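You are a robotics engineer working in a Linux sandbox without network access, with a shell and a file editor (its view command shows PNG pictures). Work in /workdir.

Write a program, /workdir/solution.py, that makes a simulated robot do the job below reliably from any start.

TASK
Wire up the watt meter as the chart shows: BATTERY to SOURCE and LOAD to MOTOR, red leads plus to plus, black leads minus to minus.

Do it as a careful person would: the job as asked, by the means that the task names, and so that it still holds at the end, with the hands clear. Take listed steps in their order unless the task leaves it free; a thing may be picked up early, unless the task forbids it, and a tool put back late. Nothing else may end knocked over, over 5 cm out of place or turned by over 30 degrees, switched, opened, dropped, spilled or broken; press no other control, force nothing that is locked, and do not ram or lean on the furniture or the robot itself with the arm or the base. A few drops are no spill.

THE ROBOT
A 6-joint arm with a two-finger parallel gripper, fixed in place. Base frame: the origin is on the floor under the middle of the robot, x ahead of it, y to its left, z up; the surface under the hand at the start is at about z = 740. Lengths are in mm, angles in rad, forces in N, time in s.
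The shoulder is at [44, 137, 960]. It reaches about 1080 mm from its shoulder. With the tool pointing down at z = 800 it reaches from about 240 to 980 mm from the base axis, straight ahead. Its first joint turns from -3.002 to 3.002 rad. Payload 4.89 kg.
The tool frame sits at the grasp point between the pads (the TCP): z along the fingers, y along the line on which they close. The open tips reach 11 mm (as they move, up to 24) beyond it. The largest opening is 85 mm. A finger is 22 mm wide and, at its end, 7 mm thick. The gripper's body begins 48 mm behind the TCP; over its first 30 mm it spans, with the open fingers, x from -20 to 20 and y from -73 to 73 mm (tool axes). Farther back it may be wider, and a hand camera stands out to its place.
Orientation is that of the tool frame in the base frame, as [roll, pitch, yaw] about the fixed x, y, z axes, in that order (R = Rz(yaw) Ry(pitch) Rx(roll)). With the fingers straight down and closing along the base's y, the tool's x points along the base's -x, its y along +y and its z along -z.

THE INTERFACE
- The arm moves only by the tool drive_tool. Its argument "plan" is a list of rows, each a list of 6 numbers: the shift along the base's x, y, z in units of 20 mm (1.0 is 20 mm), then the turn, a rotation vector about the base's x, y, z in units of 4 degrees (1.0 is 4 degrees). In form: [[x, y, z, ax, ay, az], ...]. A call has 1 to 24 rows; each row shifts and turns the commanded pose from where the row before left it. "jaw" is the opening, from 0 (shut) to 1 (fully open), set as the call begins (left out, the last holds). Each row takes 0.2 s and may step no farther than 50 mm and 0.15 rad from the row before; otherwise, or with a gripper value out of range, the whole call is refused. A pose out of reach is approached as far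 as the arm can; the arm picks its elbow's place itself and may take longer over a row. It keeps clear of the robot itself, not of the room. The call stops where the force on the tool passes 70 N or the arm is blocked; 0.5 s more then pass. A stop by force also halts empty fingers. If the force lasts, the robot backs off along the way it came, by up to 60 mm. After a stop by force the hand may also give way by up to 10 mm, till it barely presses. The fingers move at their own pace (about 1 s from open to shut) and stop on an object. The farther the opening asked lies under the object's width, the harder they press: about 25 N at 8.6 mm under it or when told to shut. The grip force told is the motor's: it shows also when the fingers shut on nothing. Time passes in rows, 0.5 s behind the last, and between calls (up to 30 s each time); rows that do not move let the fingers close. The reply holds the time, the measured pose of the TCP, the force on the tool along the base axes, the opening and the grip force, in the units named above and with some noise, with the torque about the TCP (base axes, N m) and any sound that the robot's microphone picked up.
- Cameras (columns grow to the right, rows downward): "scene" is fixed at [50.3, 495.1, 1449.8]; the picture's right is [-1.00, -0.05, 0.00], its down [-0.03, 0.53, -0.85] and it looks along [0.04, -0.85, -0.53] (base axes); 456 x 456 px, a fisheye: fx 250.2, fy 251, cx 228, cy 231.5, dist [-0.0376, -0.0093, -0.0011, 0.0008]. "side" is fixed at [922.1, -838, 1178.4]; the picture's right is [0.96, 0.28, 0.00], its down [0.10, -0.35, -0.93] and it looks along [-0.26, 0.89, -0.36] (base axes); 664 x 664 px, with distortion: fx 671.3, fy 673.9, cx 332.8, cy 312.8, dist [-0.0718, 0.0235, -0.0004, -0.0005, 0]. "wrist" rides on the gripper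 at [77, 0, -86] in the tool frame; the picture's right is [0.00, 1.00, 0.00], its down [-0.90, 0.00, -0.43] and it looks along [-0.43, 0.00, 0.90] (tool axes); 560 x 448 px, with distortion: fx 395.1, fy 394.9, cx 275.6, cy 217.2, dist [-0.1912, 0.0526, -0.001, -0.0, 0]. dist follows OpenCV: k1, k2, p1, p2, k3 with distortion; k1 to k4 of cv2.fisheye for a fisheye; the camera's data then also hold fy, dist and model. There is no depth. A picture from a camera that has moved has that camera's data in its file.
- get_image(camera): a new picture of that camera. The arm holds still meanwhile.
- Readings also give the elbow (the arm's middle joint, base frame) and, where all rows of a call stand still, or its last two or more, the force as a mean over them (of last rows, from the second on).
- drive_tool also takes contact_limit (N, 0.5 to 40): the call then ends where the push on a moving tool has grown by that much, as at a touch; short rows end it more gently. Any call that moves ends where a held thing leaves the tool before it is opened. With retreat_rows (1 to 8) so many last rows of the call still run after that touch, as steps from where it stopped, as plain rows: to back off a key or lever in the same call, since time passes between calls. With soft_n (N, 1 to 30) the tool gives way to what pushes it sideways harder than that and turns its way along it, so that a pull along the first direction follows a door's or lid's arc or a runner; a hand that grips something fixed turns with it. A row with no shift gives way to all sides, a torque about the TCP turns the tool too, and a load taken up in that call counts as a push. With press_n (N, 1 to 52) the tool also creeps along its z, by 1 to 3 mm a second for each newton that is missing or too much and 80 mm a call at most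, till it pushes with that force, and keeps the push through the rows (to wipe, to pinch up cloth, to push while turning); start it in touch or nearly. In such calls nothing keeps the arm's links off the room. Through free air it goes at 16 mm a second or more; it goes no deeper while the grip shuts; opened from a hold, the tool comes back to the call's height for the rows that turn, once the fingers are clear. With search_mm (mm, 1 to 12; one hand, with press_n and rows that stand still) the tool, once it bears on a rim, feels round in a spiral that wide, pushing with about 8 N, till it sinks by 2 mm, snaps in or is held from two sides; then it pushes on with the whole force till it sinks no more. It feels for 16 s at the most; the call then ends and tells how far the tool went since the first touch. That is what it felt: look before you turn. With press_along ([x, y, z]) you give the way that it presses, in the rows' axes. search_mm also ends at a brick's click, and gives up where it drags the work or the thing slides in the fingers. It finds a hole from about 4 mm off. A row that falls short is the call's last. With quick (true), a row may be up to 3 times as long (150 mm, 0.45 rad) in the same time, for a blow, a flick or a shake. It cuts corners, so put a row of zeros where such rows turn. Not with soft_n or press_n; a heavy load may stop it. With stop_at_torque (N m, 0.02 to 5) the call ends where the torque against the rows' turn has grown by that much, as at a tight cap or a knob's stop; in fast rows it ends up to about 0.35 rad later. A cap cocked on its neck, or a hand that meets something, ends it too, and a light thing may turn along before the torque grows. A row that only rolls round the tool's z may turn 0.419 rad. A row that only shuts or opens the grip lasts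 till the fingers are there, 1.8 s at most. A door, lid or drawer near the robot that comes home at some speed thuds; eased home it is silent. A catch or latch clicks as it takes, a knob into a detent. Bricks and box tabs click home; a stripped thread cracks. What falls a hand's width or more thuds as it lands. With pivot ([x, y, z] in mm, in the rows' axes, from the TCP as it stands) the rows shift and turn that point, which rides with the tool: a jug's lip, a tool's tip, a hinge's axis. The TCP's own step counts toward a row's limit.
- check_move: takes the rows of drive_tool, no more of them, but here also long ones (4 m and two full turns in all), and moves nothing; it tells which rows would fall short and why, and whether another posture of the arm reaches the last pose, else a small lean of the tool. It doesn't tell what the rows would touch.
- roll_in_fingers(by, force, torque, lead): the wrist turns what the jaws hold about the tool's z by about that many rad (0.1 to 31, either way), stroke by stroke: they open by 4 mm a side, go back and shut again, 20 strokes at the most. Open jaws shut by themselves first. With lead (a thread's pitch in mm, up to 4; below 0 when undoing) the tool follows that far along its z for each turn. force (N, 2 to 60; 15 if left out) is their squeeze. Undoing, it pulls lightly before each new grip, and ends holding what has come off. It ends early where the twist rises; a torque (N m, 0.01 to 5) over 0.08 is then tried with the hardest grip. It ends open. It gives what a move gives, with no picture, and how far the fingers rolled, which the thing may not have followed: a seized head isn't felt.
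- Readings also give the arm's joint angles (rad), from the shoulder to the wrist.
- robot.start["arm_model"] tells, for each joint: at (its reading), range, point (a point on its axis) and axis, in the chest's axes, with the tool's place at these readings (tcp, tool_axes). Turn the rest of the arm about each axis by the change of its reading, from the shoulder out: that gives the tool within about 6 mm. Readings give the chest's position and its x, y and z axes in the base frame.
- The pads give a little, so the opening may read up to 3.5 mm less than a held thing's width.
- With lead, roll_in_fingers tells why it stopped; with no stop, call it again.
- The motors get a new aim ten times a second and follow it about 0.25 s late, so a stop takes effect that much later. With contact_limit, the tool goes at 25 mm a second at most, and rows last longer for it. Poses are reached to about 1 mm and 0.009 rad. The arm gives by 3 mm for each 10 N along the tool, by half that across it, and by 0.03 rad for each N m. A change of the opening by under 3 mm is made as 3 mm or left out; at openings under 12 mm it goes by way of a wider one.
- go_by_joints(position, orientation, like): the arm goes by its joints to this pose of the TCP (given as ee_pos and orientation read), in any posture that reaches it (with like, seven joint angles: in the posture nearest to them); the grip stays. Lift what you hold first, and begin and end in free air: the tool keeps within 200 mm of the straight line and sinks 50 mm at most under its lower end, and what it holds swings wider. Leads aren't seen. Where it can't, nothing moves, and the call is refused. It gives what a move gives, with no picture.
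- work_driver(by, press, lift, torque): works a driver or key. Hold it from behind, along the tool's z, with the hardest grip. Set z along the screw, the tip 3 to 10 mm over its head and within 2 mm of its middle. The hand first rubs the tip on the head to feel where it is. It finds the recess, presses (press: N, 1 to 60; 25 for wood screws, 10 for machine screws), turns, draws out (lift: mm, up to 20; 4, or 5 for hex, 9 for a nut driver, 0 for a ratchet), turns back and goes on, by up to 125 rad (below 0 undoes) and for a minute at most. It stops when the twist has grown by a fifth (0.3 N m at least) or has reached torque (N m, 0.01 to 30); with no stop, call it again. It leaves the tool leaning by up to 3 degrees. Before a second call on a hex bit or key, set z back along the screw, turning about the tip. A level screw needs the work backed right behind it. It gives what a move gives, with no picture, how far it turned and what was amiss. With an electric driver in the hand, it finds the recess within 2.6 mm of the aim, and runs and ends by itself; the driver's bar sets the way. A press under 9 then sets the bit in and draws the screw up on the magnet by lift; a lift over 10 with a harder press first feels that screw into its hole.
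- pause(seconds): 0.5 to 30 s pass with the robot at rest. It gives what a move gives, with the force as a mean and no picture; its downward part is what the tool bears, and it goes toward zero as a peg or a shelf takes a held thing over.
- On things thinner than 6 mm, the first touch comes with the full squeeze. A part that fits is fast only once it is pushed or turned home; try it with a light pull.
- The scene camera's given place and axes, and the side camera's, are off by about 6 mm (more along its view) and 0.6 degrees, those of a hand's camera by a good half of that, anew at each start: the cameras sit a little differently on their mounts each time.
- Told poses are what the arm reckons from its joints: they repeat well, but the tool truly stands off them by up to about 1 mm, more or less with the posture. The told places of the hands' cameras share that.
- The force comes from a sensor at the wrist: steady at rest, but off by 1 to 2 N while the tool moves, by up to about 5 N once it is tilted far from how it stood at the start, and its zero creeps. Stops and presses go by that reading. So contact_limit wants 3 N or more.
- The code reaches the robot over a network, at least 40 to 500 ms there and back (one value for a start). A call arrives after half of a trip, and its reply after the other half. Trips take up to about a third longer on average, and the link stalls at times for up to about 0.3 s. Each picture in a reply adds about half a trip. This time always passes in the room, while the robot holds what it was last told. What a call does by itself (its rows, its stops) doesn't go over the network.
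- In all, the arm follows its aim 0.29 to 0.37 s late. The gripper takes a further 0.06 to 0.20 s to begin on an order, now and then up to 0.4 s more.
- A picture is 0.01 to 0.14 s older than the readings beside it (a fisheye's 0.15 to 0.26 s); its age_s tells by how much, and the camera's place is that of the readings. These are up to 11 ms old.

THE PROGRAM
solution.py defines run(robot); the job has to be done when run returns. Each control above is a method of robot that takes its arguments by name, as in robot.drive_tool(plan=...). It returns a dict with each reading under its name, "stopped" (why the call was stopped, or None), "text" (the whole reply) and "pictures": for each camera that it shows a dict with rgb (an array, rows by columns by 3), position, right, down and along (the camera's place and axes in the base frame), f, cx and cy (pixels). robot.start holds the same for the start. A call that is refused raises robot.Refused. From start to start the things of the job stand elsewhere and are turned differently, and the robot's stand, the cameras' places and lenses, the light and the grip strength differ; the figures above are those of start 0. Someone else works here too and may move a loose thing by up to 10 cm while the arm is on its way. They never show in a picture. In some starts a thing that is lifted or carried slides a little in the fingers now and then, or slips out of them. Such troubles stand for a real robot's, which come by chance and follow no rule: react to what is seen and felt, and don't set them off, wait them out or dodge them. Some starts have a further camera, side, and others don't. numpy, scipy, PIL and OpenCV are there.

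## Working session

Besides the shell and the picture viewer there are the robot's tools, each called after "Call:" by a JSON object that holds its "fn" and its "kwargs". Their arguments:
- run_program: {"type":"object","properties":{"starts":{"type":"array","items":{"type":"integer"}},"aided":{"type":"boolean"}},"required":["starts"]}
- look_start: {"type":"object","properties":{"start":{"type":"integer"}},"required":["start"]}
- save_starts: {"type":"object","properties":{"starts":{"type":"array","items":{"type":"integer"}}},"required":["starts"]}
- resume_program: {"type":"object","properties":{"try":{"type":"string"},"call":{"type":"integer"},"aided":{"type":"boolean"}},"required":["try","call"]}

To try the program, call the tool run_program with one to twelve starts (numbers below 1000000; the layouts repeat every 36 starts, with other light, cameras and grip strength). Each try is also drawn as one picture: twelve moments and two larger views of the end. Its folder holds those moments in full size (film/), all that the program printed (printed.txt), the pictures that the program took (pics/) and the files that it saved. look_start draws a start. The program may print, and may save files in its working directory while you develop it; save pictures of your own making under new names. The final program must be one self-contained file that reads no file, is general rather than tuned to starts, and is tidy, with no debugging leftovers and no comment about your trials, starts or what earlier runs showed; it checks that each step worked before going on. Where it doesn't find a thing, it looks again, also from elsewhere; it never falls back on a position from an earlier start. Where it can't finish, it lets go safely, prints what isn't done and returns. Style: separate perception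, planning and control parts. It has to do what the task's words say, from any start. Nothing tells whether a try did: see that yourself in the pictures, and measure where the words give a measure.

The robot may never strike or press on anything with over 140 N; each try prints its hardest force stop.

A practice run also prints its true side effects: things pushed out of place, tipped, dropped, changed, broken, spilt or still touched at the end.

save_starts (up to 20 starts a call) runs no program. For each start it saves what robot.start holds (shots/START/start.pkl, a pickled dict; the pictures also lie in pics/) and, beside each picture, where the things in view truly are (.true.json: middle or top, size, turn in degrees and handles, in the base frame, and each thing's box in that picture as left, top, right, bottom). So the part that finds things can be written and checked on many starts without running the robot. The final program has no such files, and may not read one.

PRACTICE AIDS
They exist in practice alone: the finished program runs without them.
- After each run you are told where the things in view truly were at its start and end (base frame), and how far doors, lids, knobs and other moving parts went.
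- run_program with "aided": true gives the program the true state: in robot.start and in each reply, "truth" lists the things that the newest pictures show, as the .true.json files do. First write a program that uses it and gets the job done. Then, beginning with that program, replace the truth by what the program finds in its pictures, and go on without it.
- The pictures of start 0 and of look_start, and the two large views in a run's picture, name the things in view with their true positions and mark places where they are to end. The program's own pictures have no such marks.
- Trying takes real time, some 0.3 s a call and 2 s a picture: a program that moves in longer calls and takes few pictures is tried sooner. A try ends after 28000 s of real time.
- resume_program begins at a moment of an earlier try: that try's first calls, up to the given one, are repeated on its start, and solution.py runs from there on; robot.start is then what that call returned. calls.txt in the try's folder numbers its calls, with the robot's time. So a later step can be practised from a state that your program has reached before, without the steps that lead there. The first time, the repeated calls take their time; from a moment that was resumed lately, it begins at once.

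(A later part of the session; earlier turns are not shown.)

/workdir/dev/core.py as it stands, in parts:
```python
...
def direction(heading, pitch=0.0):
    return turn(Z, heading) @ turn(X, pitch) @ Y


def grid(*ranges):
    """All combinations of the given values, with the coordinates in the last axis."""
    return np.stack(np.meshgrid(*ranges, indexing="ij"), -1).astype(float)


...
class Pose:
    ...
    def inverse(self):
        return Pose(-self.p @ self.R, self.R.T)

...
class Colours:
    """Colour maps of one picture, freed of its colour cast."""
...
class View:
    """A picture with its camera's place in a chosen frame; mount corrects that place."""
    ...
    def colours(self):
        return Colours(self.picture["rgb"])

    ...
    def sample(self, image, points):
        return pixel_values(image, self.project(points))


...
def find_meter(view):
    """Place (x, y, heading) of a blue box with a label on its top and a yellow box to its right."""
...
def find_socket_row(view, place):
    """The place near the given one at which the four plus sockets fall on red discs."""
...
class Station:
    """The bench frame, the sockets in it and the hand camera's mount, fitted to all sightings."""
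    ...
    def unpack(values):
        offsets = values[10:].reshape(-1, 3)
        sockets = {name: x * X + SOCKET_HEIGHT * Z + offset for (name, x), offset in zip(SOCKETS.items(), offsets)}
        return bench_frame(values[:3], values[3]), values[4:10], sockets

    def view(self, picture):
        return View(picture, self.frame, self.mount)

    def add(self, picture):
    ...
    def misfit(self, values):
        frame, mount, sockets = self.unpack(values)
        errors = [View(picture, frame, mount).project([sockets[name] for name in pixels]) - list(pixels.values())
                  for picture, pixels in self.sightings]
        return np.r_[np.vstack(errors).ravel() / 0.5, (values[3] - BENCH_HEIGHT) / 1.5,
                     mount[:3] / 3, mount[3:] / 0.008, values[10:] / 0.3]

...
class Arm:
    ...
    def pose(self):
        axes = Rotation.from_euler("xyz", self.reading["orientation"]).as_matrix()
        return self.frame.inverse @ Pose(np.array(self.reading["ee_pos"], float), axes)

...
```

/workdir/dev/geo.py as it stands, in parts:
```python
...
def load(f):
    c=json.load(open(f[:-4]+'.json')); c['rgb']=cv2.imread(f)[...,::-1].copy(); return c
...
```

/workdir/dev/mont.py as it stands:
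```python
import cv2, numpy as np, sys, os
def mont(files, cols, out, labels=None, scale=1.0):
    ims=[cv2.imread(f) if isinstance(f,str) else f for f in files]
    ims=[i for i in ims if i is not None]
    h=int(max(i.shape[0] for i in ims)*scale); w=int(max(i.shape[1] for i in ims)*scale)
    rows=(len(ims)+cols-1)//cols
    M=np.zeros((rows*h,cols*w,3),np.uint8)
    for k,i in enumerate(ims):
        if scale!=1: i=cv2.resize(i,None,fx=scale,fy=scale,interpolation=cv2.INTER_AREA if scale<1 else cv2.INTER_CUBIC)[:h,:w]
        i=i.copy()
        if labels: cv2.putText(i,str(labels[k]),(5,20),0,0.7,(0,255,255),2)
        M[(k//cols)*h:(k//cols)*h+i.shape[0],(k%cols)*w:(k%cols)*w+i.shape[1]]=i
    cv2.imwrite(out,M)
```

Call:
{"fn": "run_program", "kwargs": {"starts": [6,8,14,15,16,19,20,22,24,28,29,30], "aided": true}}

```text
start 6: the program ran to its end; ended at 29 s after 30 calls; force stops 0; side effects: none; picture: runs/009_start6/film.png
truly, at the start (base frame, mm): red test lead middle [606.0, -20.0, 743.0]; red banana plug middle [635.0, 62.0, 746.0], turned -41.0 degrees; red banana plug middle [682.0, 21.0, 746.0], turned -41.0 degrees; black test lead middle [683.0, -80.0, 743.0]; black banana plug middle [734.0, -11.0, 746.0], turned -57.0 degrees; black banana plug middle [768.0, -63.0, 746.0], turned -57.0 degrees; red test lead middle [837.0, -178.0, 743.0]; red banana plug middle [820.0, -93.0, 746.0], turned -9.0 degrees; red banana plug middle [881.0, -105.0, 746.0], turned -11.0 degrees; black test lead middle [872.0, -216.0, 744.0]; black banana plug middle [928.0, -150.0, 746.0], turned -61.0 degrees; black banana plug middle [957.0, -204.0, 746.0], turned -61.0 degrees; brass nut middle [403.0, 219.0, 747.0], turned -45.0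 degrees; large motor bell middle [488.0, 177.0, 756.0], turned -45.0 degrees; burnt stator middle [339.0, 297.0, 751.0], turned -45.0 degrees; copper stator middle [576.0, 258.0, 751.0], turned -45.0 degrees
truly, at the end (base frame, mm): red test lead middle [606.0, -20.0, 743.0]; red banana plug middle [635.0, 62.0, 746.0], turned -41.0 degrees; red banana plug middle [682.0, 21.0, 746.0], turned -41.0 degrees; black test lead middle [683.0, -80.0, 743.0]; black banana plug middle [734.0, -11.0, 746.0], turned -57.0 degrees; black banana plug middle [768.0, -63.0, 746.0], turned -57.0 degrees; red test lead middle [837.0, -178.0, 743.0]; red banana plug middle [820.0, -93.0, 746.0], turned -9.0 degrees; red banana plug middle [881.0, -105.0, 746.0], turned -11.0 degrees; black test lead middle [872.0, -216.0, 744.0]; black banana plug middle [928.0, -150.0, 746.0], turned -61.0 degrees; black banana plug middle [957.0, -204.0, 746.0], turned -61.0 degrees; large motor bell middle [488.0, 177.0, 756.0], turned -45.0 degrees; copper stator middle [576.0, 258.0, 751.0], turned -45.0 degrees; wiring chart middle [993.0, 130.0, 873.0], turned -45.0 degrees; brass nut middle [403.0, 219.0, 747.0], turned -45.0 degrees

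start 8: the program ran to its end; ended at 31 s after 30 calls; force stops 0; side effects: none; picture: runs/009_start8/film.png
truly, at the start (base frame, mm): red test lead middle [628.0, -114.0, 744.0]; red banana plug middle [610.0, -30.0, 746.0], turned -9.0 degrees; red banana plug middle [672.0, -39.0, 746.0], turned -10.0 degrees; black test lead middle [647.0, -155.0, 743.0]; black banana plug middle [712.0, -98.0, 746.0], turned -70.0 degrees; black banana plug middle [734.0, -157.0, 746.0], turned -70.0 degrees; red test lead middle [772.0, -285.0, 743.0]; red banana plug middle [795.0, -202.0, 746.0], turned -37.0 degrees; red banana plug middle [845.0, -239.0, 746.0], turned -37.0 degrees; black test lead middle [868.0, -360.0, 743.0]; black banana plug middle [888.0, -276.0, 746.0], turned -34.0 degrees; black banana plug middle [939.0, -310.0, 746.0], turned -34.0 degrees; large motor bell middle [453.0, 71.0, 756.0], turned -45.0 degrees; copper stator middle [541.0, 152.0, 751.0], turned -45.0 degrees; brass nut middle [368.0, 113.0, 747.0], turned -45.0 degrees; wiring chart middle [957.0, 24.0, 873.0], turned -45.0 degrees
truly, at the end (base frame, mm): red test lead middle [628.0, -114.0, 744.0]; red banana plug middle [610.0, -30.0, 746.0], turned -9.0 degrees; red banana plug middle [672.0, -39.0, 746.0], turned -10.0 degrees; black test lead middle [647.0, -155.0, 743.0]; black banana plug middle [712.0, -98.0, 746.0], turned -70.0 degrees; black banana plug middle [734.0, -157.0, 746.0], turned -70.0 degrees; red test lead middle [772.0, -285.0, 743.0]; red banana plug middle [795.0, -202.0, 746.0], turned -37.0 degrees; red banana plug middle [845.0, -239.0, 746.0], turned -37.0 degrees; black test lead middle [868.0, -360.0, 743.0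]; black banana plug middle [888.0, -276.0, 746.0], turned -34.0 degrees; black banana plug middle [939.0, -310.0, 746.0], turned -34.0 degrees; large motor bell middle [453.0, 71.0, 756.0], turned -45.0 degrees; copper stator middle [541.0, 152.0, 751.0], turned -45.0 degrees; wiring chart middle [957.0, 24.0, 873.0], turned -45.0 degrees; brass nut middle [368.0, 113.0, 747.0], turned -45.0 degrees

start 14: the program ran to its end; ended at 34 s after 30 calls; force stops 0; side effects: none; picture: runs/009_start14/film.png
truly, at the start (base frame, mm): red test lead middle [622.0, -183.0, 743.0]; red banana plug middle [657.0, -105.0, 746.0], turned -46.0 degrees; red banana plug middle [701.0, -149.0, 746.0], turned -46.0 degrees; black test lead middle [643.0, -94.0, 743.0]; black banana plug middle [692.0, -22.0, 746.0], turned -55.0 degrees; black banana plug middle [727.0, -73.0, 746.0], turned -55.0 degrees; red test lead middle [758.0, -293.0, 743.0]; red banana plug middle [788.0, -212.0, 746.0], turned -42.0 degrees; red banana plug middle [834.0, -254.0, 746.0], turned -42.0 degrees; black test lead middle [875.0, -324.0, 743.0]; black banana plug middle [923.0, -252.0, 746.0], turned -54.0 degrees; black banana plug middle [959.0, -303.0, 746.0], turned -54.0 degrees
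truly, at the end (base frame, mm): red test lead middle [622.0, -183.0, 743.0]; red banana plug middle [657.0, -105.0, 746.0], turned -46.0 degrees; red banana plug middle [701.0, -149.0, 746.0], turned -46.0 degrees; black test lead middle [643.0, -94.0, 743.0]; black banana plug middle [692.0, -22.0, 746.0], turned -55.0 degrees; black banana plug middle [727.0, -73.0, 746.0], turned -55.0 degrees; red test lead middle [758.0, -293.0, 743.0]; red banana plug middle [788.0, -212.0, 746.0], turned -42.0 degrees; red banana plug middle [834.0, -254.0, 746.0], turned -42.0 degrees; black test lead middle [875.0, -324.0, 743.0]; black banana plug middle [923.0, -252.0, 746.0], turned -54.0 degrees; black banana plug middle [959.0, -303.0, 746.0], turned -54.0 degrees; large motor bell middle [453.0, 71.0, 756.0], turned -45.0 degrees; copper stator middle [541.0, 152.0, 751.0], turned -45.0 degrees; wiring chart middle [957.0, 24.0, 873.0], turned -45.0 degrees; brass nut middle [368.0, 113.0, 747.0], turned -45.0 degrees

start 15: the program ran to its end; ended at 25 s after 30 calls; force stops 0; side effects: none; picture: runs/009_start15/film.png
truly, at the start (base frame, mm): red test lead middle [292.0, -373.0, 743.0]; red banana plug middle [376.0, -389.0, 746.0], turned -122.0 degrees; red banana plug middle [344.0, -441.0, 746.0], turned -122.0 degrees; black test lead middle [331.0, -529.0, 743.0]; black banana plug middle [410.0, -493.0, 746.0], turned -87.0 degrees; black banana plug middle [414.0, -555.0, 746.0], turned -87.0 degrees; red test lead middle [263.0, -650.0, 743.0]; red banana plug middle [338.0, -609.0, 746.0], turned -83.0 degrees; red banana plug middle [346.0, -670.0, 746.0], turned -83.0 degrees; black test lead middle [346.0,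 -684.0, 743.0]; black banana plug middle [427.0, -654.0, 746.0], turned -91.0 degrees; black banana plug middle [427.0, -716.0, 746.0], turned -91.0 degrees; leaflet middle [639.0, -90.0, 873.0], turned -90.0 degrees; copper stator middle [440.0, -225.0, 751.0], turned -90.0 degrees; large motor bell middle [320.0, -220.0, 756.0], turned -90.0 degrees
truly, at the end (base frame, mm): red test lead middle [292.0, -373.0, 743.0]; red banana plug middle [376.0, -389.0, 746.0], turned -122.0 degrees; red banana plug middle [344.0, -441.0, 746.0], turned -122.0 degrees; black test lead middle [331.0, -529.0, 743.0]; black banana plug middle [410.0, -493.0, 746.0], turned -87.0 degrees; black banana plug middle [414.0, -555.0, 746.0], turned -87.0 degrees; red test lead middle [263.0, -650.0, 743.0]; red banana plug middle [338.0, -609.0, 746.0], turned -83.0 degrees; red banana plug middle [346.0, -670.0, 746.0], turned -83.0 degrees; black test lead middle [346.0, -684.0, 743.0]; black banana plug middle [427.0, -654.0, 746.0], turned -91.0 degrees; black banana plug middle [427.0, -716.0, 746.0], turned -91.0 degrees; large motor bell middle [320.0, -220.0, 756.0], turned -90.0 degrees; copper stator middle [440.0, -225.0, 751.0], turned -90.0 degrees; wiring chart middle [644.0, -610.0, 873.0], turned -90.0 degrees; brass nut middle [290.0, -130.0, 747.0], turned -90.0 degrees

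start 16: the program ran to its end; ended at 30 s after 30 calls; force stops 0; side effects: none; picture: runs/009_start16/film.png
truly, at the start (base frame, mm): red test lead middle [458.0, 218.0, 743.0]; red banana plug middle [440.0, 302.0, 746.0], turned -9.0 degrees; red banana plug middle [501.0, 293.0, 746.0], turned -9.0 degrees; black test lead middle [512.0, 353.0, 743.0]; black banana plug middle [455.0, 419.0, 746.0], turned 20.0 degrees; black banana plug middle [514.0, 440.0, 746.0], turned 20.0 degrees; red test lead middle [657.0, 323.0, 743.0]; red banana plug middle [650.0, 409.0, 746.0], turned -17.0 degrees; red banana plug middle [710.0, 391.0, 746.0], turned -17.0 degrees; black test lead middle [773.0, 288.0, 743.0]; black banana plug middle [753.0, 372.0, 746.0], turned -8.0 degrees; black banana plug middle [815.0, 364.0, 746.0], turned -7.0 degrees; wiring chart middle [610.0, 644.0, 873.0], turned 0.0 degrees; large motor bell middle [220.0, 320.0, 756.0], turned 0.0 degrees; copper stator middle [225.0, 440.0, 751.0], turned 0.0 degrees
truly, at the end (base frame, mm): red test lead middle [458.0, 218.0, 743.0]; red banana plug middle [440.0, 302.0, 746.0], turned -9.0 degrees; red banana plug middle [501.0, 293.0, 746.0], turned -9.0 degrees; black test lead middle [512.0, 353.0, 743.0]; black banana plug middle [455.0, 419.0, 746.0], turned 20.0 degrees; black banana plug middle [514.0, 440.0, 746.0], turned 20.0 degrees; red test lead middle [657.0, 323.0, 743.0]; red banana plug middle [650.0, 409.0, 746.0], turned -17.0 degrees; red banana plug middle [710.0, 391.0, 746.0], turned -17.0 degrees; black test lead middle [773.0, 288.0, 743.0]; black banana plug middle [753.0, 372.0, 746.0], turned -8.0 degrees; black banana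 plug middle [815.0, 364.0, 746.0], turned -7.0 degrees; large motor bell middle [220.0, 320.0, 756.0], turned 0.0 degrees; copper stator middle [225.0, 440.0, 751.0], turned 0.0 degrees; wiring chart middle [610.0, 644.0, 873.0], turned 0.0 degrees; brass nut middle [130.0, 290.0, 747.0], turned 0.0 degrees

start 19: the program ran to its end; ended at 26 s after 30 calls; force stops 0; side effects: none; picture: runs/009_start19/film.png
truly, at the start (base frame, mm): red test lead middle [647.0, -258.0, 743.0]; red banana plug middle [670.0, -176.0, 746.0], turned -37.0 degrees; red banana plug middle [719.0, -213.0, 746.0], turned -37.0 degrees; black test lead middle [689.0, -128.0, 743.0]; black banana plug middle [755.0, -76.0, 746.0], turned -72.0 degrees; black banana plug middle [775.0, -135.0, 746.0], turned -72.0 degrees; red test lead middle [786.0, -313.0, 743.0]; red banana plug middle [809.0, -230.0, 746.0], turned -38.0 degrees; red banana plug middle [859.0, -266.0, 746.0], turned -36.0 degrees; black test lead middle [834.0, -369.0, 743.0]; black banana plug middle [910.0, -325.0, 746.0], turned -78.0 degrees; black banana plug middle [912.0, -367.0, 746.0], turned -62.0 degrees; leaflet middle [621.0, 353.0, 873.0], turned -45.0 degrees; burnt stator middle [339.0, 156.0, 751.0], turned -45.0 degrees; brass nut middle [403.0, 78.0, 747.0], turned -45.0 degrees; copper stator middle [576.0, 117.0, 751.0], turned -45.0 degrees
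truly, at the end (base frame, mm): red test lead middle [647.0, -258.0, 743.0]; red banana plug middle [670.0, -176.0, 746.0], turned -37.0 degrees; red banana plug middle [719.0, -213.0, 746.0], turned -37.0 degrees; black test lead middle [689.0, -128.0, 743.0]; black banana plug middle [755.0, -76.0, 746.0], turned -72.0 degrees; black banana plug middle [775.0, -135.0, 746.0], turned -72.0 degrees; red test lead middle [786.0, -313.0, 743.0]; red banana plug middle [809.0, -230.0, 746.0], turned -38.0 degrees; red banana plug middle [859.0, -266.0, 746.0], turned -36.0 degrees; black test lead middle [834.0, -369.0, 743.0]; black banana plug middle [910.0, -325.0, 746.0], turned -78.0 degrees; black banana plug middle [912.0, -367.0, 746.0], turned -62.0 degrees; large motor bell middle [488.0, 35.0, 756.0], turned -45.0 degrees; copper stator middle [576.0, 117.0, 751.0], turned -45.0 degrees; wiring chart middle [993.0, -12.0, 873.0], turned -45.0 degrees; brass nut middle [403.0, 78.0, 747.0], turned -45.0 degrees

start 20: the program ran to its end; ended at 38 s after 30 calls; force stops 0; side effects: none; picture: runs/009_start20/film.png
truly, at the start (base frame, mm): red test lead middle [633.0, -50.0, 743.0]; red banana plug middle [687.0, 17.0, 746.0], turned -60.0 degrees; red banana plug middle [718.0, -36.0, 746.0], turned -60.0 degrees; black test lead middle [790.0, -178.0, 743.0]; black banana plug middle [828.0, -100.0, 746.0], turned -47.0 degrees; black banana plug middle [870.0, -146.0, 746.0], turned -47.0 degrees; red test lead middle [801.0, -214.0, 744.0]; red banana plug middle [836.0, -135.0, 746.0], turned -44.0 degrees; red banana plug middle [879.0, -179.0, 746.0], turned -45.0 degrees; black test lead middle [932.0, -325.0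, 743.0]; black banana plug middle [923.0, -239.0, 746.0], turned -15.0 degrees; black banana plug middle [983.0, -255.0, 746.0], turned -14.0 degrees; leaflet middle [621.0, 423.0, 873.0], turned -45.0 degrees; copper stator middle [576.0, 187.0, 751.0], turned -45.0 degrees; large motor bell middle [488.0, 106.0, 756.0], turned -45.0 degrees; burnt stator middle [339.0, 226.0, 751.0], turned -45.0 degrees
truly, at the end (base frame, mm): red test lead middle [633.0, -50.0, 743.0]; red banana plug middle [687.0, 17.0, 746.0], turned -60.0 degrees; red banana plug middle [718.0, -36.0, 746.0], turned -60.0 degrees; black test lead middle [790.0, -178.0, 743.0]; black banana plug middle [828.0, -100.0, 746.0], turned -47.0 degrees; black banana plug middle [870.0, -146.0, 746.0], turned -47.0 degrees; red test lead middle [801.0, -214.0, 744.0]; red banana plug middle [836.0, -135.0, 746.0], turned -44.0 degrees; red banana plug middle [879.0, -179.0, 746.0], turned -45.0 degrees; black test lead middle [932.0, -325.0, 743.0]; black banana plug middle [923.0, -239.0, 746.0], turned -15.0 degrees; black banana plug middle [983.0, -255.0, 746.0], turned -14.0 degrees; large motor bell middle [488.0, 106.0, 756.0], turned -45.0 degrees; copper stator middle [576.0, 187.0, 751.0], turned -45.0 degrees; wiring chart middle [993.0, 59.0, 873.0], turned -45.0 degrees; brass nut middle [403.0, 148.0, 747.0], turned -45.0 degrees

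start 22: the program ran to its end; ended at 24 s after 30 calls; force stops 0; side effects: none; picture: runs/009_start22/film.png
truly, at the start (base frame, mm): red test lead middle [501.0, 242.0, 743.0]; red banana plug middle [438.0, 300.0, 746.0], turned 26.0 degrees; red banana plug middle [494.0, 327.0, 746.0], turned 26.0 degrees; black test lead middle [590.0, 338.0, 743.0]; black banana plug middle [526.0, 396.0, 746.0], turned 26.0 degrees; black banana plug middle [582.0, 424.0, 746.0], turned 27.0 degrees; red test lead middle [642.0, 312.0, 744.0]; red banana plug middle [632.0, 397.0, 746.0], turned -14.0 degrees; red banana plug middle [693.0, 383.0, 746.0], turned -16.0 degrees; black test lead middle [812.0, 251.0, 743.0]; black banana plug middle [749.0, 310.0, 746.0], turned 26.0 degrees; black banana plug middle [805.0, 337.0, 746.0], turned 26.0 degrees
truly, at the end (base frame, mm): red test lead middle [501.0, 242.0, 743.0]; red banana plug middle [438.0, 300.0, 746.0], turned 26.0 degrees; red banana plug middle [494.0, 327.0, 746.0], turned 26.0 degrees; black test lead middle [590.0, 338.0, 743.0]; black banana plug middle [526.0, 396.0, 746.0], turned 26.0 degrees; black banana plug middle [582.0, 424.0, 746.0], turned 27.0 degrees; red test lead middle [642.0, 312.0, 744.0]; red banana plug middle [632.0, 397.0, 746.0], turned -14.0 degrees; red banana plug middle [693.0, 383.0, 746.0], turned -16.0 degrees; black test lead middle [812.0, 251.0, 743.0]; black banana plug middle [749.0, 310.0, 746.0], turned 26.0 degrees; black banana plug middle [805.0, 337.0, 746.0], turned 26.0 degrees; large motor bell middle [220.0, 320.0, 756.0], turned 0.0 degrees; copper stator middle [225.0, 440.0, 751.0], turned 0.0 degrees; wiring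 chart middle [610.0, 644.0, 873.0], turned 0.0 degrees; brass nut middle [130.0, 290.0, 747.0], turned 0.0 degrees

start 24: the program ran to its end; ended at 26 s after 30 calls; force stops 0; side effects: none; picture: runs/009_start24/film.png
truly, at the start (base frame, mm): red test lead middle [406.0, 336.0, 743.0]; red banana plug middle [356.0, 406.0, 746.0], turned 14.0 degrees; red banana plug middle [416.0, 421.0, 746.0], turned 14.0 degrees; black test lead middle [583.0, 323.0, 743.0]; black banana plug middle [556.0, 405.0, 746.0], turned -3.0 degrees; black banana plug middle [618.0, 402.0, 746.0], turned -3.0 degrees; red test lead middle [706.0, 348.0, 743.0]; red banana plug middle [670.0, 426.0, 746.0], turned 3.0 degrees; red banana plug middle [732.0, 429.0, 746.0], turned 3.0 degrees; black test lead middle [734.0, 274.0, 744.0]; black banana plug middle [722.0, 360.0, 746.0], turned -13.0 degrees; black banana plug middle [783.0, 345.0, 746.0], turned -14.0 degrees; large motor bell middle [170.0, 320.0, 756.0], turned 0.0 degrees; copper stator middle [175.0, 440.0, 751.0], turned 0.0 degrees; brass nut middle [80.0, 290.0, 747.0], turned 0.0 degrees; leaflet middle [40.0, 639.0, 873.0], turned 0.0 degrees
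truly, at the end (base frame, mm): red test lead middle [406.0, 336.0, 743.0]; red banana plug middle [356.0, 406.0, 746.0], turned 14.0 degrees; red banana plug middle [416.0, 421.0, 746.0], turned 14.0 degrees; black test lead middle [583.0, 323.0, 743.0]; black banana plug middle [556.0, 405.0, 746.0], turned -3.0 degrees; black banana plug middle [618.0, 402.0, 746.0], turned -3.0 degrees; red test lead middle [706.0, 348.0, 743.0]; red banana plug middle [670.0, 426.0, 746.0], turned 3.0 degrees; red banana plug middle [732.0, 429.0, 746.0], turned 3.0 degrees; black test lead middle [734.0, 274.0, 744.0]; black banana plug middle [722.0, 360.0, 746.0], turned -13.0 degrees; black banana plug middle [783.0, 345.0, 746.0], turned -14.0 degrees; large motor bell middle [170.0, 320.0, 756.0], turned 0.0 degrees; copper stator middle [175.0, 440.0, 751.0], turned 0.0 degrees; wiring chart middle [559.0, 647.0, 873.0], turned 0.0 degrees; brass nut middle [80.0, 290.0, 747.0], turned 0.0 degrees

start 28: the program ran to its end; ended at 27 s after 30 calls; force stops 0; side effects: none; picture: runs/009_start28/film.png
truly, at the start (base frame, mm): red test lead middle [719.0, -158.0, 743.0]; red banana plug middle [754.0, -80.0, 746.0], turned -46.0 degrees; red banana plug middle [797.0, -124.0, 746.0], turned -46.0 degrees; black test lead middle [716.0, -251.0, 744.0]; black banana plug middle [736.0, -167.0, 746.0], turned -35.0 degrees; black banana plug middle [787.0, -202.0, 746.0], turned -35.0 degrees; red test lead middle [764.0, -267.0, 743.0]; red banana plug middle [837.0, -221.0, 746.0], turned -80.0 degrees; red banana plug middle [848.0, -282.0, 746.0], turned -80.0 degrees; black test lead middle [847.0, -365.0, 743.0]; black banana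 plug middle [908.0, -304.0, 746.0], turned -66.0 degrees; black banana plug middle [933.0, -361.0, 746.0], turned -66.0 degrees; burnt stator middle [339.0, 156.0, 751.0], turned -45.0 degrees; brass nut middle [403.0, 78.0, 747.0], turned -45.0 degrees; large motor bell middle [488.0, 35.0, 756.0], turned -45.0 degrees; leaflet middle [621.0, 353.0, 873.0], turned -45.0 degrees
truly, at the end (base frame, mm): red test lead middle [719.0, -158.0, 743.0]; red banana plug middle [754.0, -80.0, 746.0], turned -46.0 degrees; red banana plug middle [797.0, -124.0, 746.0], turned -46.0 degrees; black test lead middle [716.0, -251.0, 744.0]; black banana plug middle [736.0, -167.0, 746.0], turned -35.0 degrees; black banana plug middle [787.0, -202.0, 746.0], turned -35.0 degrees; red test lead middle [764.0, -267.0, 743.0]; red banana plug middle [837.0, -221.0, 746.0], turned -80.0 degrees; red banana plug middle [848.0, -282.0, 746.0], turned -80.0 degrees; black test lead middle [847.0, -365.0, 743.0]; black banana plug middle [908.0, -304.0, 746.0], turned -66.0 degrees; black banana plug middle [933.0, -361.0, 746.0], turned -66.0 degrees; large motor bell middle [488.0, 35.0, 756.0], turned -45.0 degrees; copper stator middle [576.0, 117.0, 751.0], turned -45.0 degrees; wiring chart middle [993.0, -12.0, 873.0], turned -45.0 degrees; brass nut middle [403.0, 78.0, 747.0], turned -45.0 degrees

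start 29: the program ran to its end; ended at 29 s after 30 calls; force stops 0; side effects: none; picture: runs/009_start29/film.png
truly, at the start (base frame, mm): red test lead middle [635.0, -65.0, 743.0]; red banana plug middle [626.0, 21.0, 746.0], turned -15.0 degrees; red banana plug middle [686.0, 5.0, 746.0], turned -15.0 degrees; black test lead middle [784.0, -179.0, 744.0]; black banana plug middle [820.0, -101.0, 746.0], turned -46.0 degrees; black banana plug middle [863.0, -145.0, 746.0], turned -46.0 degrees; red test lead middle [801.0, -214.0, 743.0]; red banana plug middle [835.0, -135.0, 746.0], turned -45.0 degrees; red banana plug middle [879.0, -179.0, 746.0], turned -45.0 degrees; black test lead middle [861.0, -335.0, 743.0]; black banana plug middle [889.0, -254.0, 746.0], turned -41.0 degrees; black banana plug middle [937.0, -294.0, 746.0], turned -40.0 degrees
truly, at the end (base frame, mm): red test lead middle [635.0, -65.0, 743.0]; red banana plug middle [626.0, 21.0, 746.0], turned -15.0 degrees; red banana plug middle [686.0, 5.0, 746.0], turned -15.0 degrees; black test lead middle [784.0, -179.0, 744.0]; black banana plug middle [820.0, -101.0, 746.0], turned -46.0 degrees; black banana plug middle [863.0, -145.0, 746.0], turned -46.0 degrees; red test lead middle [801.0, -214.0, 743.0]; red banana plug middle [835.0, -135.0, 746.0], turned -45.0 degrees; red banana plug middle [879.0, -179.0, 746.0], turned -45.0 degrees; black test lead middle [861.0, -335.0, 743.0]; black banana plug middle [889.0, -254.0, 746.0], turned -41.0 degrees; black banana plug middle [937.0, -294.0, 746.0], turned -40.0 degrees; large motor bell middle [488.0, 106.0, 756.0], turned -45.0 degrees; copper stator middle [576.0, 187.0, 751.0], turned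 -45.0 degrees; wiring chart middle [993.0, 59.0, 873.0], turned -45.0 degrees; brass nut middle [403.0, 148.0, 747.0], turned -45.0 degrees

start 30: the program ran to its end; ended at 31 s after 30 calls; force stops 0; side effects: none; picture: runs/009_start30/film.png
truly, at the start (base frame, mm): red test lead middle [661.0, 23.0, 743.0]; red banana plug middle [705.0, 97.0, 746.0], turned -53.0 degrees; red banana plug middle [743.0, 48.0, 746.0], turned -53.0 degrees; black test lead middle [714.0, -84.0, 743.0]; black banana plug middle [747.0, -4.0, 746.0], turned -44.0 degrees; black banana plug middle [792.0, -47.0, 746.0], turned -44.0 degrees; red test lead middle [756.0, -76.0, 744.0]; red banana plug middle [797.0, -1.0, 746.0], turned -50.0 degrees; red banana plug middle [837.0, -47.0, 746.0], turned -50.0 degrees; black test lead middle [895.0, -272.0, 743.0]; black banana plug middle [886.0, -186.0, 746.0], turned -15.0 degrees; black banana plug middle [946.0, -202.0, 746.0], turned -15.0 degrees; large motor bell middle [488.0, 177.0, 756.0], turned -45.0 degrees
truly, at the end (base frame, mm): red test lead middle [661.0, 23.0, 743.0]; red banana plug middle [705.0, 97.0, 746.0], turned -53.0 degrees; red banana plug middle [743.0, 48.0, 746.0], turned -53.0 degrees; black test lead middle [714.0, -84.0, 743.0]; black banana plug middle [747.0, -4.0, 746.0], turned -44.0 degrees; black banana plug middle [792.0, -47.0, 746.0], turned -44.0 degrees; red test lead middle [756.0, -76.0, 744.0]; red banana plug middle [797.0, -1.0, 746.0], turned -50.0 degrees; red banana plug middle [837.0, -47.0, 746.0], turned -50.0 degrees; black test lead middle [895.0, -272.0, 743.0]; black banana plug middle [886.0, -186.0, 746.0], turned -15.0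 degrees; black banana plug middle [946.0, -202.0, 746.0], turned -15.0 degrees; large motor bell middle [488.0, 177.0, 756.0], turned -45.0 degrees; copper stator middle [576.0, 258.0, 751.0], turned -45.0 degrees; wiring chart middle [993.0, 130.0, 873.0], turned -45.0 degrees; brass nut middle [403.0, 219.0, 747.0], turned -45.0 degrees
```

```bash
cd /workdir && for d in runs/009*; do echo $d; grep -E "False|scan|^start" $d/log.txt | cut -c1-170; tail -5 $d/log.txt | sed -n '1p;5p'; done; python3 -c "
import sys,glob; sys.path.insert(0,'dev')
from mont import mont
import cv2
ds=sorted(glob.glob('runs/009*'),key=lambda d:int(d.split('start')[1]))
fs=[cv2.imread(sorted(glob.glob(d+'/pics/*wrist.png'))[-2])[:330] for d in ds];mont(fs,3,'view/a.png',[d[-7:] for d in ds],1.0)"
```

```text
runs/009_start14
start ['scene', 'wrist', 'side'] [833. -87. 314.]
    [835.3  -99.3  315.02 740.24  -3.72   0.18   2.02] [-1.94  4.12  5.63] 6 4
True 0.11134984571951861
runs/009_start15
start ['scene', 'wrist', 'side'] [ 460. -615.  270.]
    [ 472.79 -608.87  269.98  740.27    2.49   -2.82   -0.13] [-1.4   3.23  0.28] 7 4
True 0.103232788222956
runs/009_start16
start ['scene', 'wrist', 'side'] [609. 468.  -1.]
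    [608.61 471.75  -0.03 739.53   2.42   1.34   2.18] [-9.16 -6.43 -0.46] 7 4
True 0.11354421950569006
runs/009_start19
start ['scene', 'wrist', 'side'] [ 868. -124.  314.]
    [ 869.86 -133.84  314.98  740.41   -2.14   -2.18   -3.02] [-7.75 -1.25 -5.48] 6 4
True 0.06721558005959785
runs/009_start20
start ['scene', 'wrist', 'side'] [873. -55. 315.]
    [872.37 -62.87 315.01 739.76   1.97  -0.65   0.22] [-3.69  6.17 -5.32] 6 4
True 0.08446665204480212
runs/009_start22
start ['scene', 'wrist', 'side'] [644. 446.  -1.]
    [609.06 472.02 359.95 737.82   3.28   2.14  -3.48] [-0.85  5.55 -0.44] 7 4
True 0.2032239791528682
runs/009_start24
start ['scene', 'wrist', 'side'] [575. 457. 359.]
    [559.1  472.83   0.   740.19  -1.82   3.2    3.97] [0.39 2.93 1.34] 7 4
True 0.08369427971787576
runs/009_start28
start ['scene', 'wrist', 'side'] [ 873. -148.  316.]
    [ 871.07 -130.35  315.04  740.61   -4.3    -1.04   -4.27] [3.19 0.18 4.94] 7 4
True 0.1393483230622448
runs/009_start29
start ['scene', 'wrist', 'side'] [857. -68. 313.]
    [872.14 -63.2  315.01 740.71  -0.3    2.44  -0.63] [-2.63  3.92 -0.12] 7 4
True 0.07835715341326231
runs/009_start30
start ['scene', 'wrist', 'side'] [868.   1. 313.]
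    [870.97  10.02 315.01 739.84  -2.13   0.54  -2.91] [ 3.72 -2.19  4.94] 7 4
True 0.09792867890933656
runs/009_start6
start ['scene', 'wrist', 'side'] [863.  12. 312.]
    [871.8    7.66 315.03 740.13  -2.85  -0.47  -3.52] [-8.49  2.62 -1.11] 6 4
True 0.12145624463553162
runs/009_start8
start ['scene', 'wrist', 'side'] [847. -76. 317.]
    [835.03 -97.49 314.99 741.14   1.29  -3.31   1.86] [-3.09 -4.33  5.25] 6 4
True 0.12809034814384082
```

View /workdir/view/a.png

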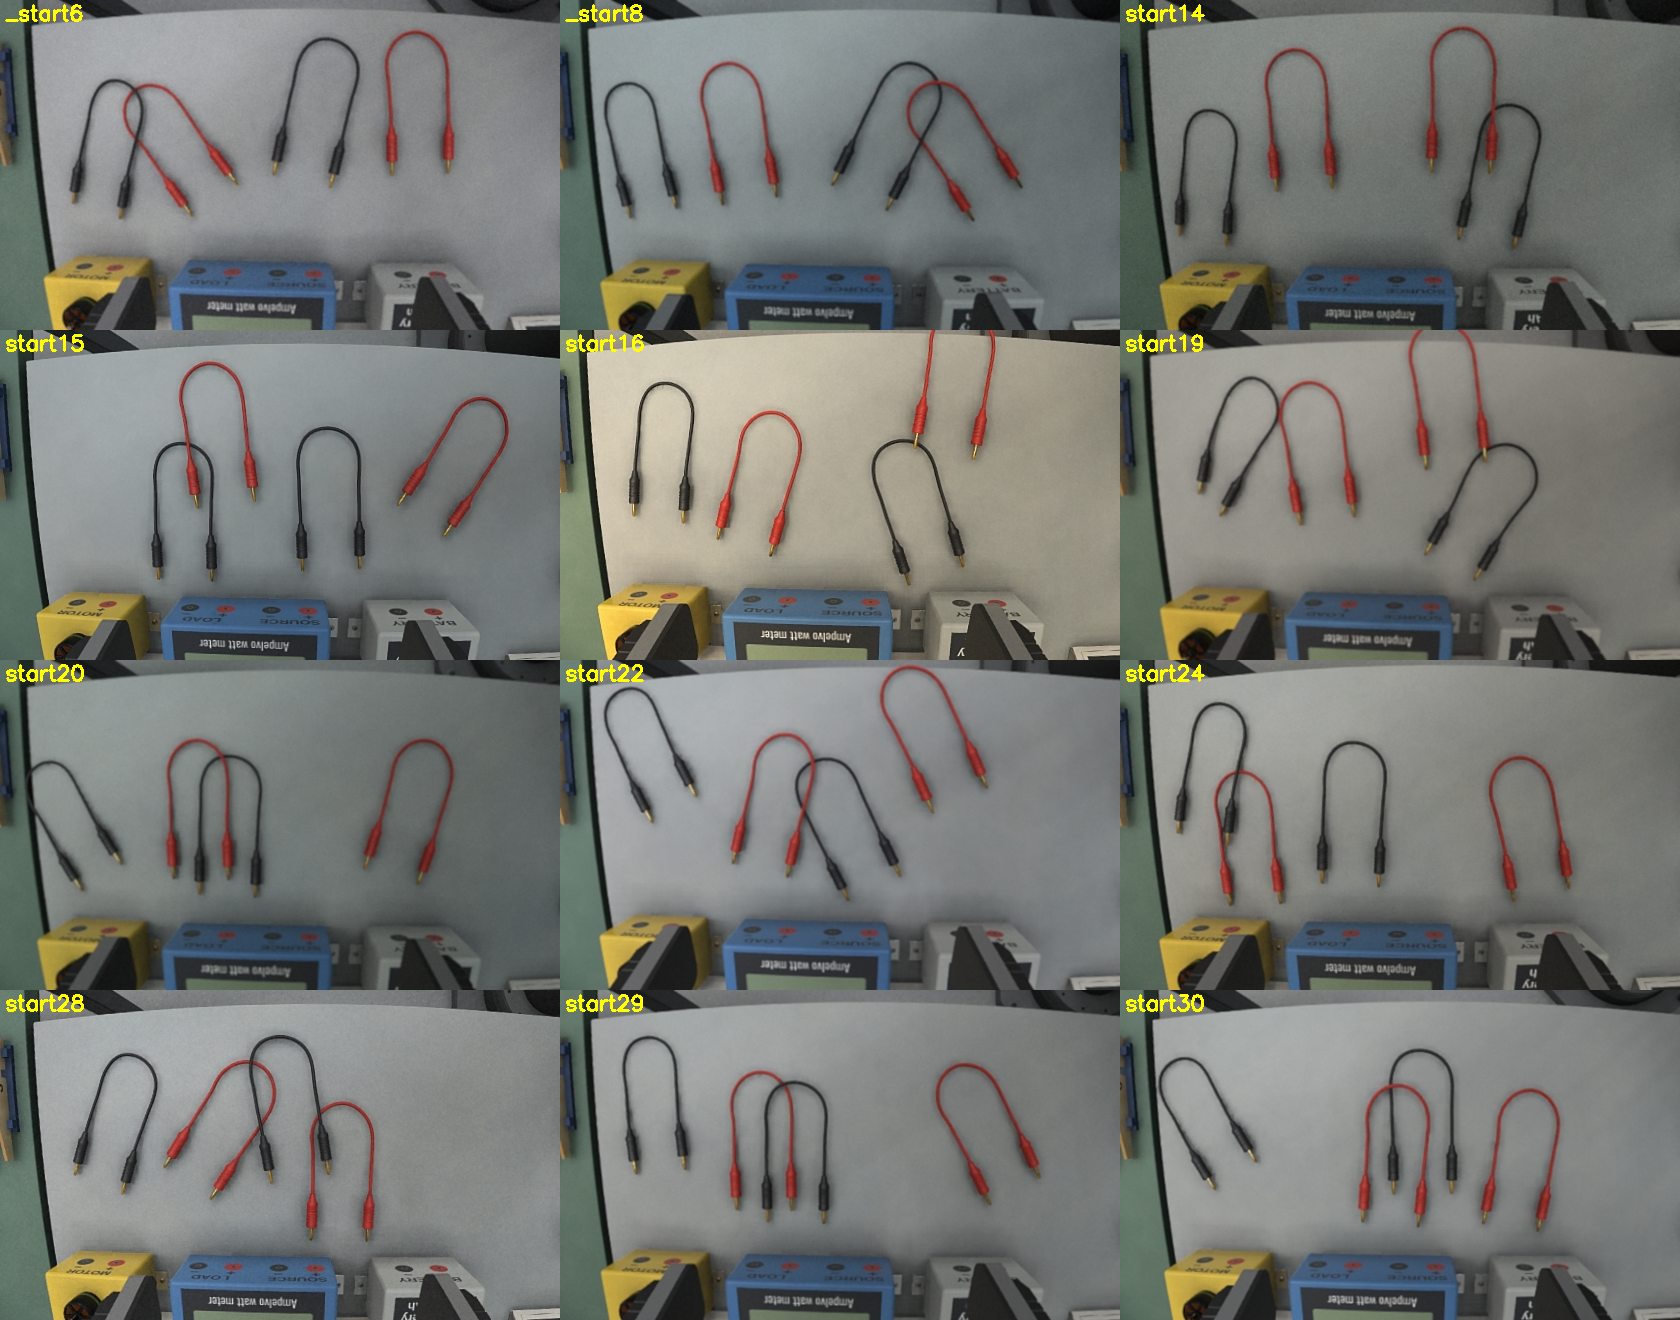

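```bash
cd /workdir && cat > dev/t8.py <<'E'
import sys,pickle,time,glob; sys.path.insert(0,'dev')
from core import *
from geo import load
from mont import mont
np.set_printoptions(suppress=True,precision=2,linewidth=200)
st=Station([0,0,0]); st.frame,st.mount,st.sockets=Station.unpack(pickle.load(open('runs/008_start0/survey.pkl','rb'))['values'])
ims=[]
for f,c,yaw in (('runs/003_start0/pics/019_wrist.png',[681,56,746],-43),('runs/003_start0/pics/019_wrist.png',[635,99,746],-40),('runs/003_start0/pics/012_wrist.png',[890,-202,746],-33)):
    v=st.view(load(f)); c=st.frame.inverse@c; a=direction(yaw-315); s=np.cross(a,Z)
    c[2]=6
    g=grid(np.arange(-12,12,0.08),np.arange(-45,35,0.08))
    im=np.clip(v.sample(v.colours.rgb,c+g[...,:1]*s+g[...,1:]*a)*1.4,0,255).astype(np.uint8)[...,::-1].copy()
    for k in range(-40,35,5): cv2.line(im,(int((k+45)/.08),0),(int((k+45)/.08),30 if k%10 else 60),(255,255,0),1)
    ims.append(im); print(c,v.pose.p)
mont(ims,1,'view/a.png')
# start 22 sightings
D=pickle.load(open('runs/009_start22/survey.pkl','rb'))
P=[load(f) for f in sorted(glob.glob('runs/009_start22/pics/*wrist.png'))][1:8]
s2=Station(find_socket_row(View(P[0]),find_meter(View(P[0]))))
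for p in P:
    s2.add(p); print(s2.values[:7],list(s2.sightings[-1][1]))
print((s2.misfit(s2.values)[:-31]*.5).reshape(-1,2).T)
E
python3 dev/t8.py
```

```text
[-166.38  -50.79    6.  ] [-169.61 -149.13  149.75]
[-229.32  -52.82    6.  ] [-169.61 -149.13  149.75]
[163.79 -85.89   6.  ] [ 119.48 -149.37  149.05]
[614.31 471.97 359.88 739.28   0.01   1.19  -3.79] ['BATTERY -', 'SOURCE -', 'LOAD -', 'MOTOR -']
[611.16 473.09 360.36 738.7    1.32   3.27  -3.02] ['BATTERY +', 'BATTERY -', 'SOURCE +', 'SOURCE -', 'LOAD +', 'LOAD -']
[608.59 473.09 360.19 738.98   3.79   2.87  -3.67] ['BATTERY +', 'BATTERY -', 'SOURCE +']
[608.67 472.89 360.2  739.03   4.03   2.74  -3.83] ['BATTERY +', 'BATTERY -', 'SOURCE +', 'SOURCE -']
[608.76 472.42 359.99 737.17   3.75   1.79  -2.59] ['SOURCE +', 'SOURCE -', 'LOAD +', 'LOAD -']
[608.7  472.03 359.87 737.77   3.63   2.33  -3.27] ['LOAD +', 'LOAD -', 'MOTOR +', 'MOTOR -']
[609.06 472.02 359.95 737.82   3.28   2.14  -3.48] ['LOAD +', 'LOAD -', 'MOTOR +', 'MOTOR -']
[[-0.19  0.17  0.11  0.46 -0.06 -0.12 -0.   -0.15 -0.05 -0.06  0.68  0.68  0.72 -0.    0.05 -0.01 -0.04 -0.06  0.1   0.07 -0.05 -0.29 -0.28 -0.34 -0.66  0.03  0.06 -0.03 -0.11]
 [-0.21 -0.16 -0.29 -0.18  0.24  0.25  0.24  0.19  0.14  0.13 -0.26 -0.18 -0.35  0.4   0.35  0.15 -0.07  0.2   0.11  0.12  0.21 -0.02  0.08  0.12  0.06 -0.23 -0.32 -0.48 -0.43]]
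```

View /workdir/view/a.png

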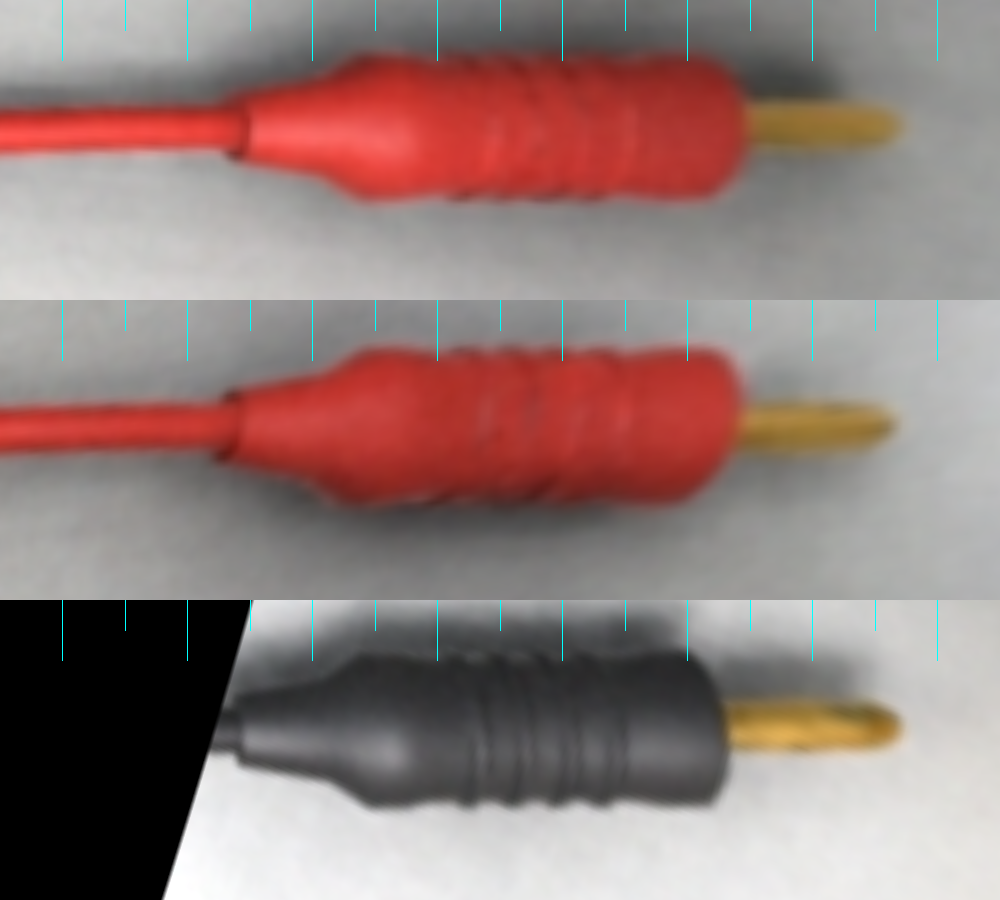

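```bash
cd /workdir && cat > dev/t9.py <<'E'
import sys,pickle,time,glob; sys.path.insert(0,'dev')
from core import *
from mont import mont
ims=[]
for d in ('009_start14','009_start22','009_start16','009_start20','009_start28','008_start0'):
    D=pickle.load(open(f'runs/{d}/survey.pkl','rb'))
    c=Colours(D['pics'][1]['rgb'])
    ims.append(np.clip(np.dstack([c.black,c.gold,c.red])*255,0,255).astype(np.uint8)[:310])
mont(ims,2,'view/a.png',scale=1.4)
E
python3 dev/t9.py
```

```text
(no output)
```

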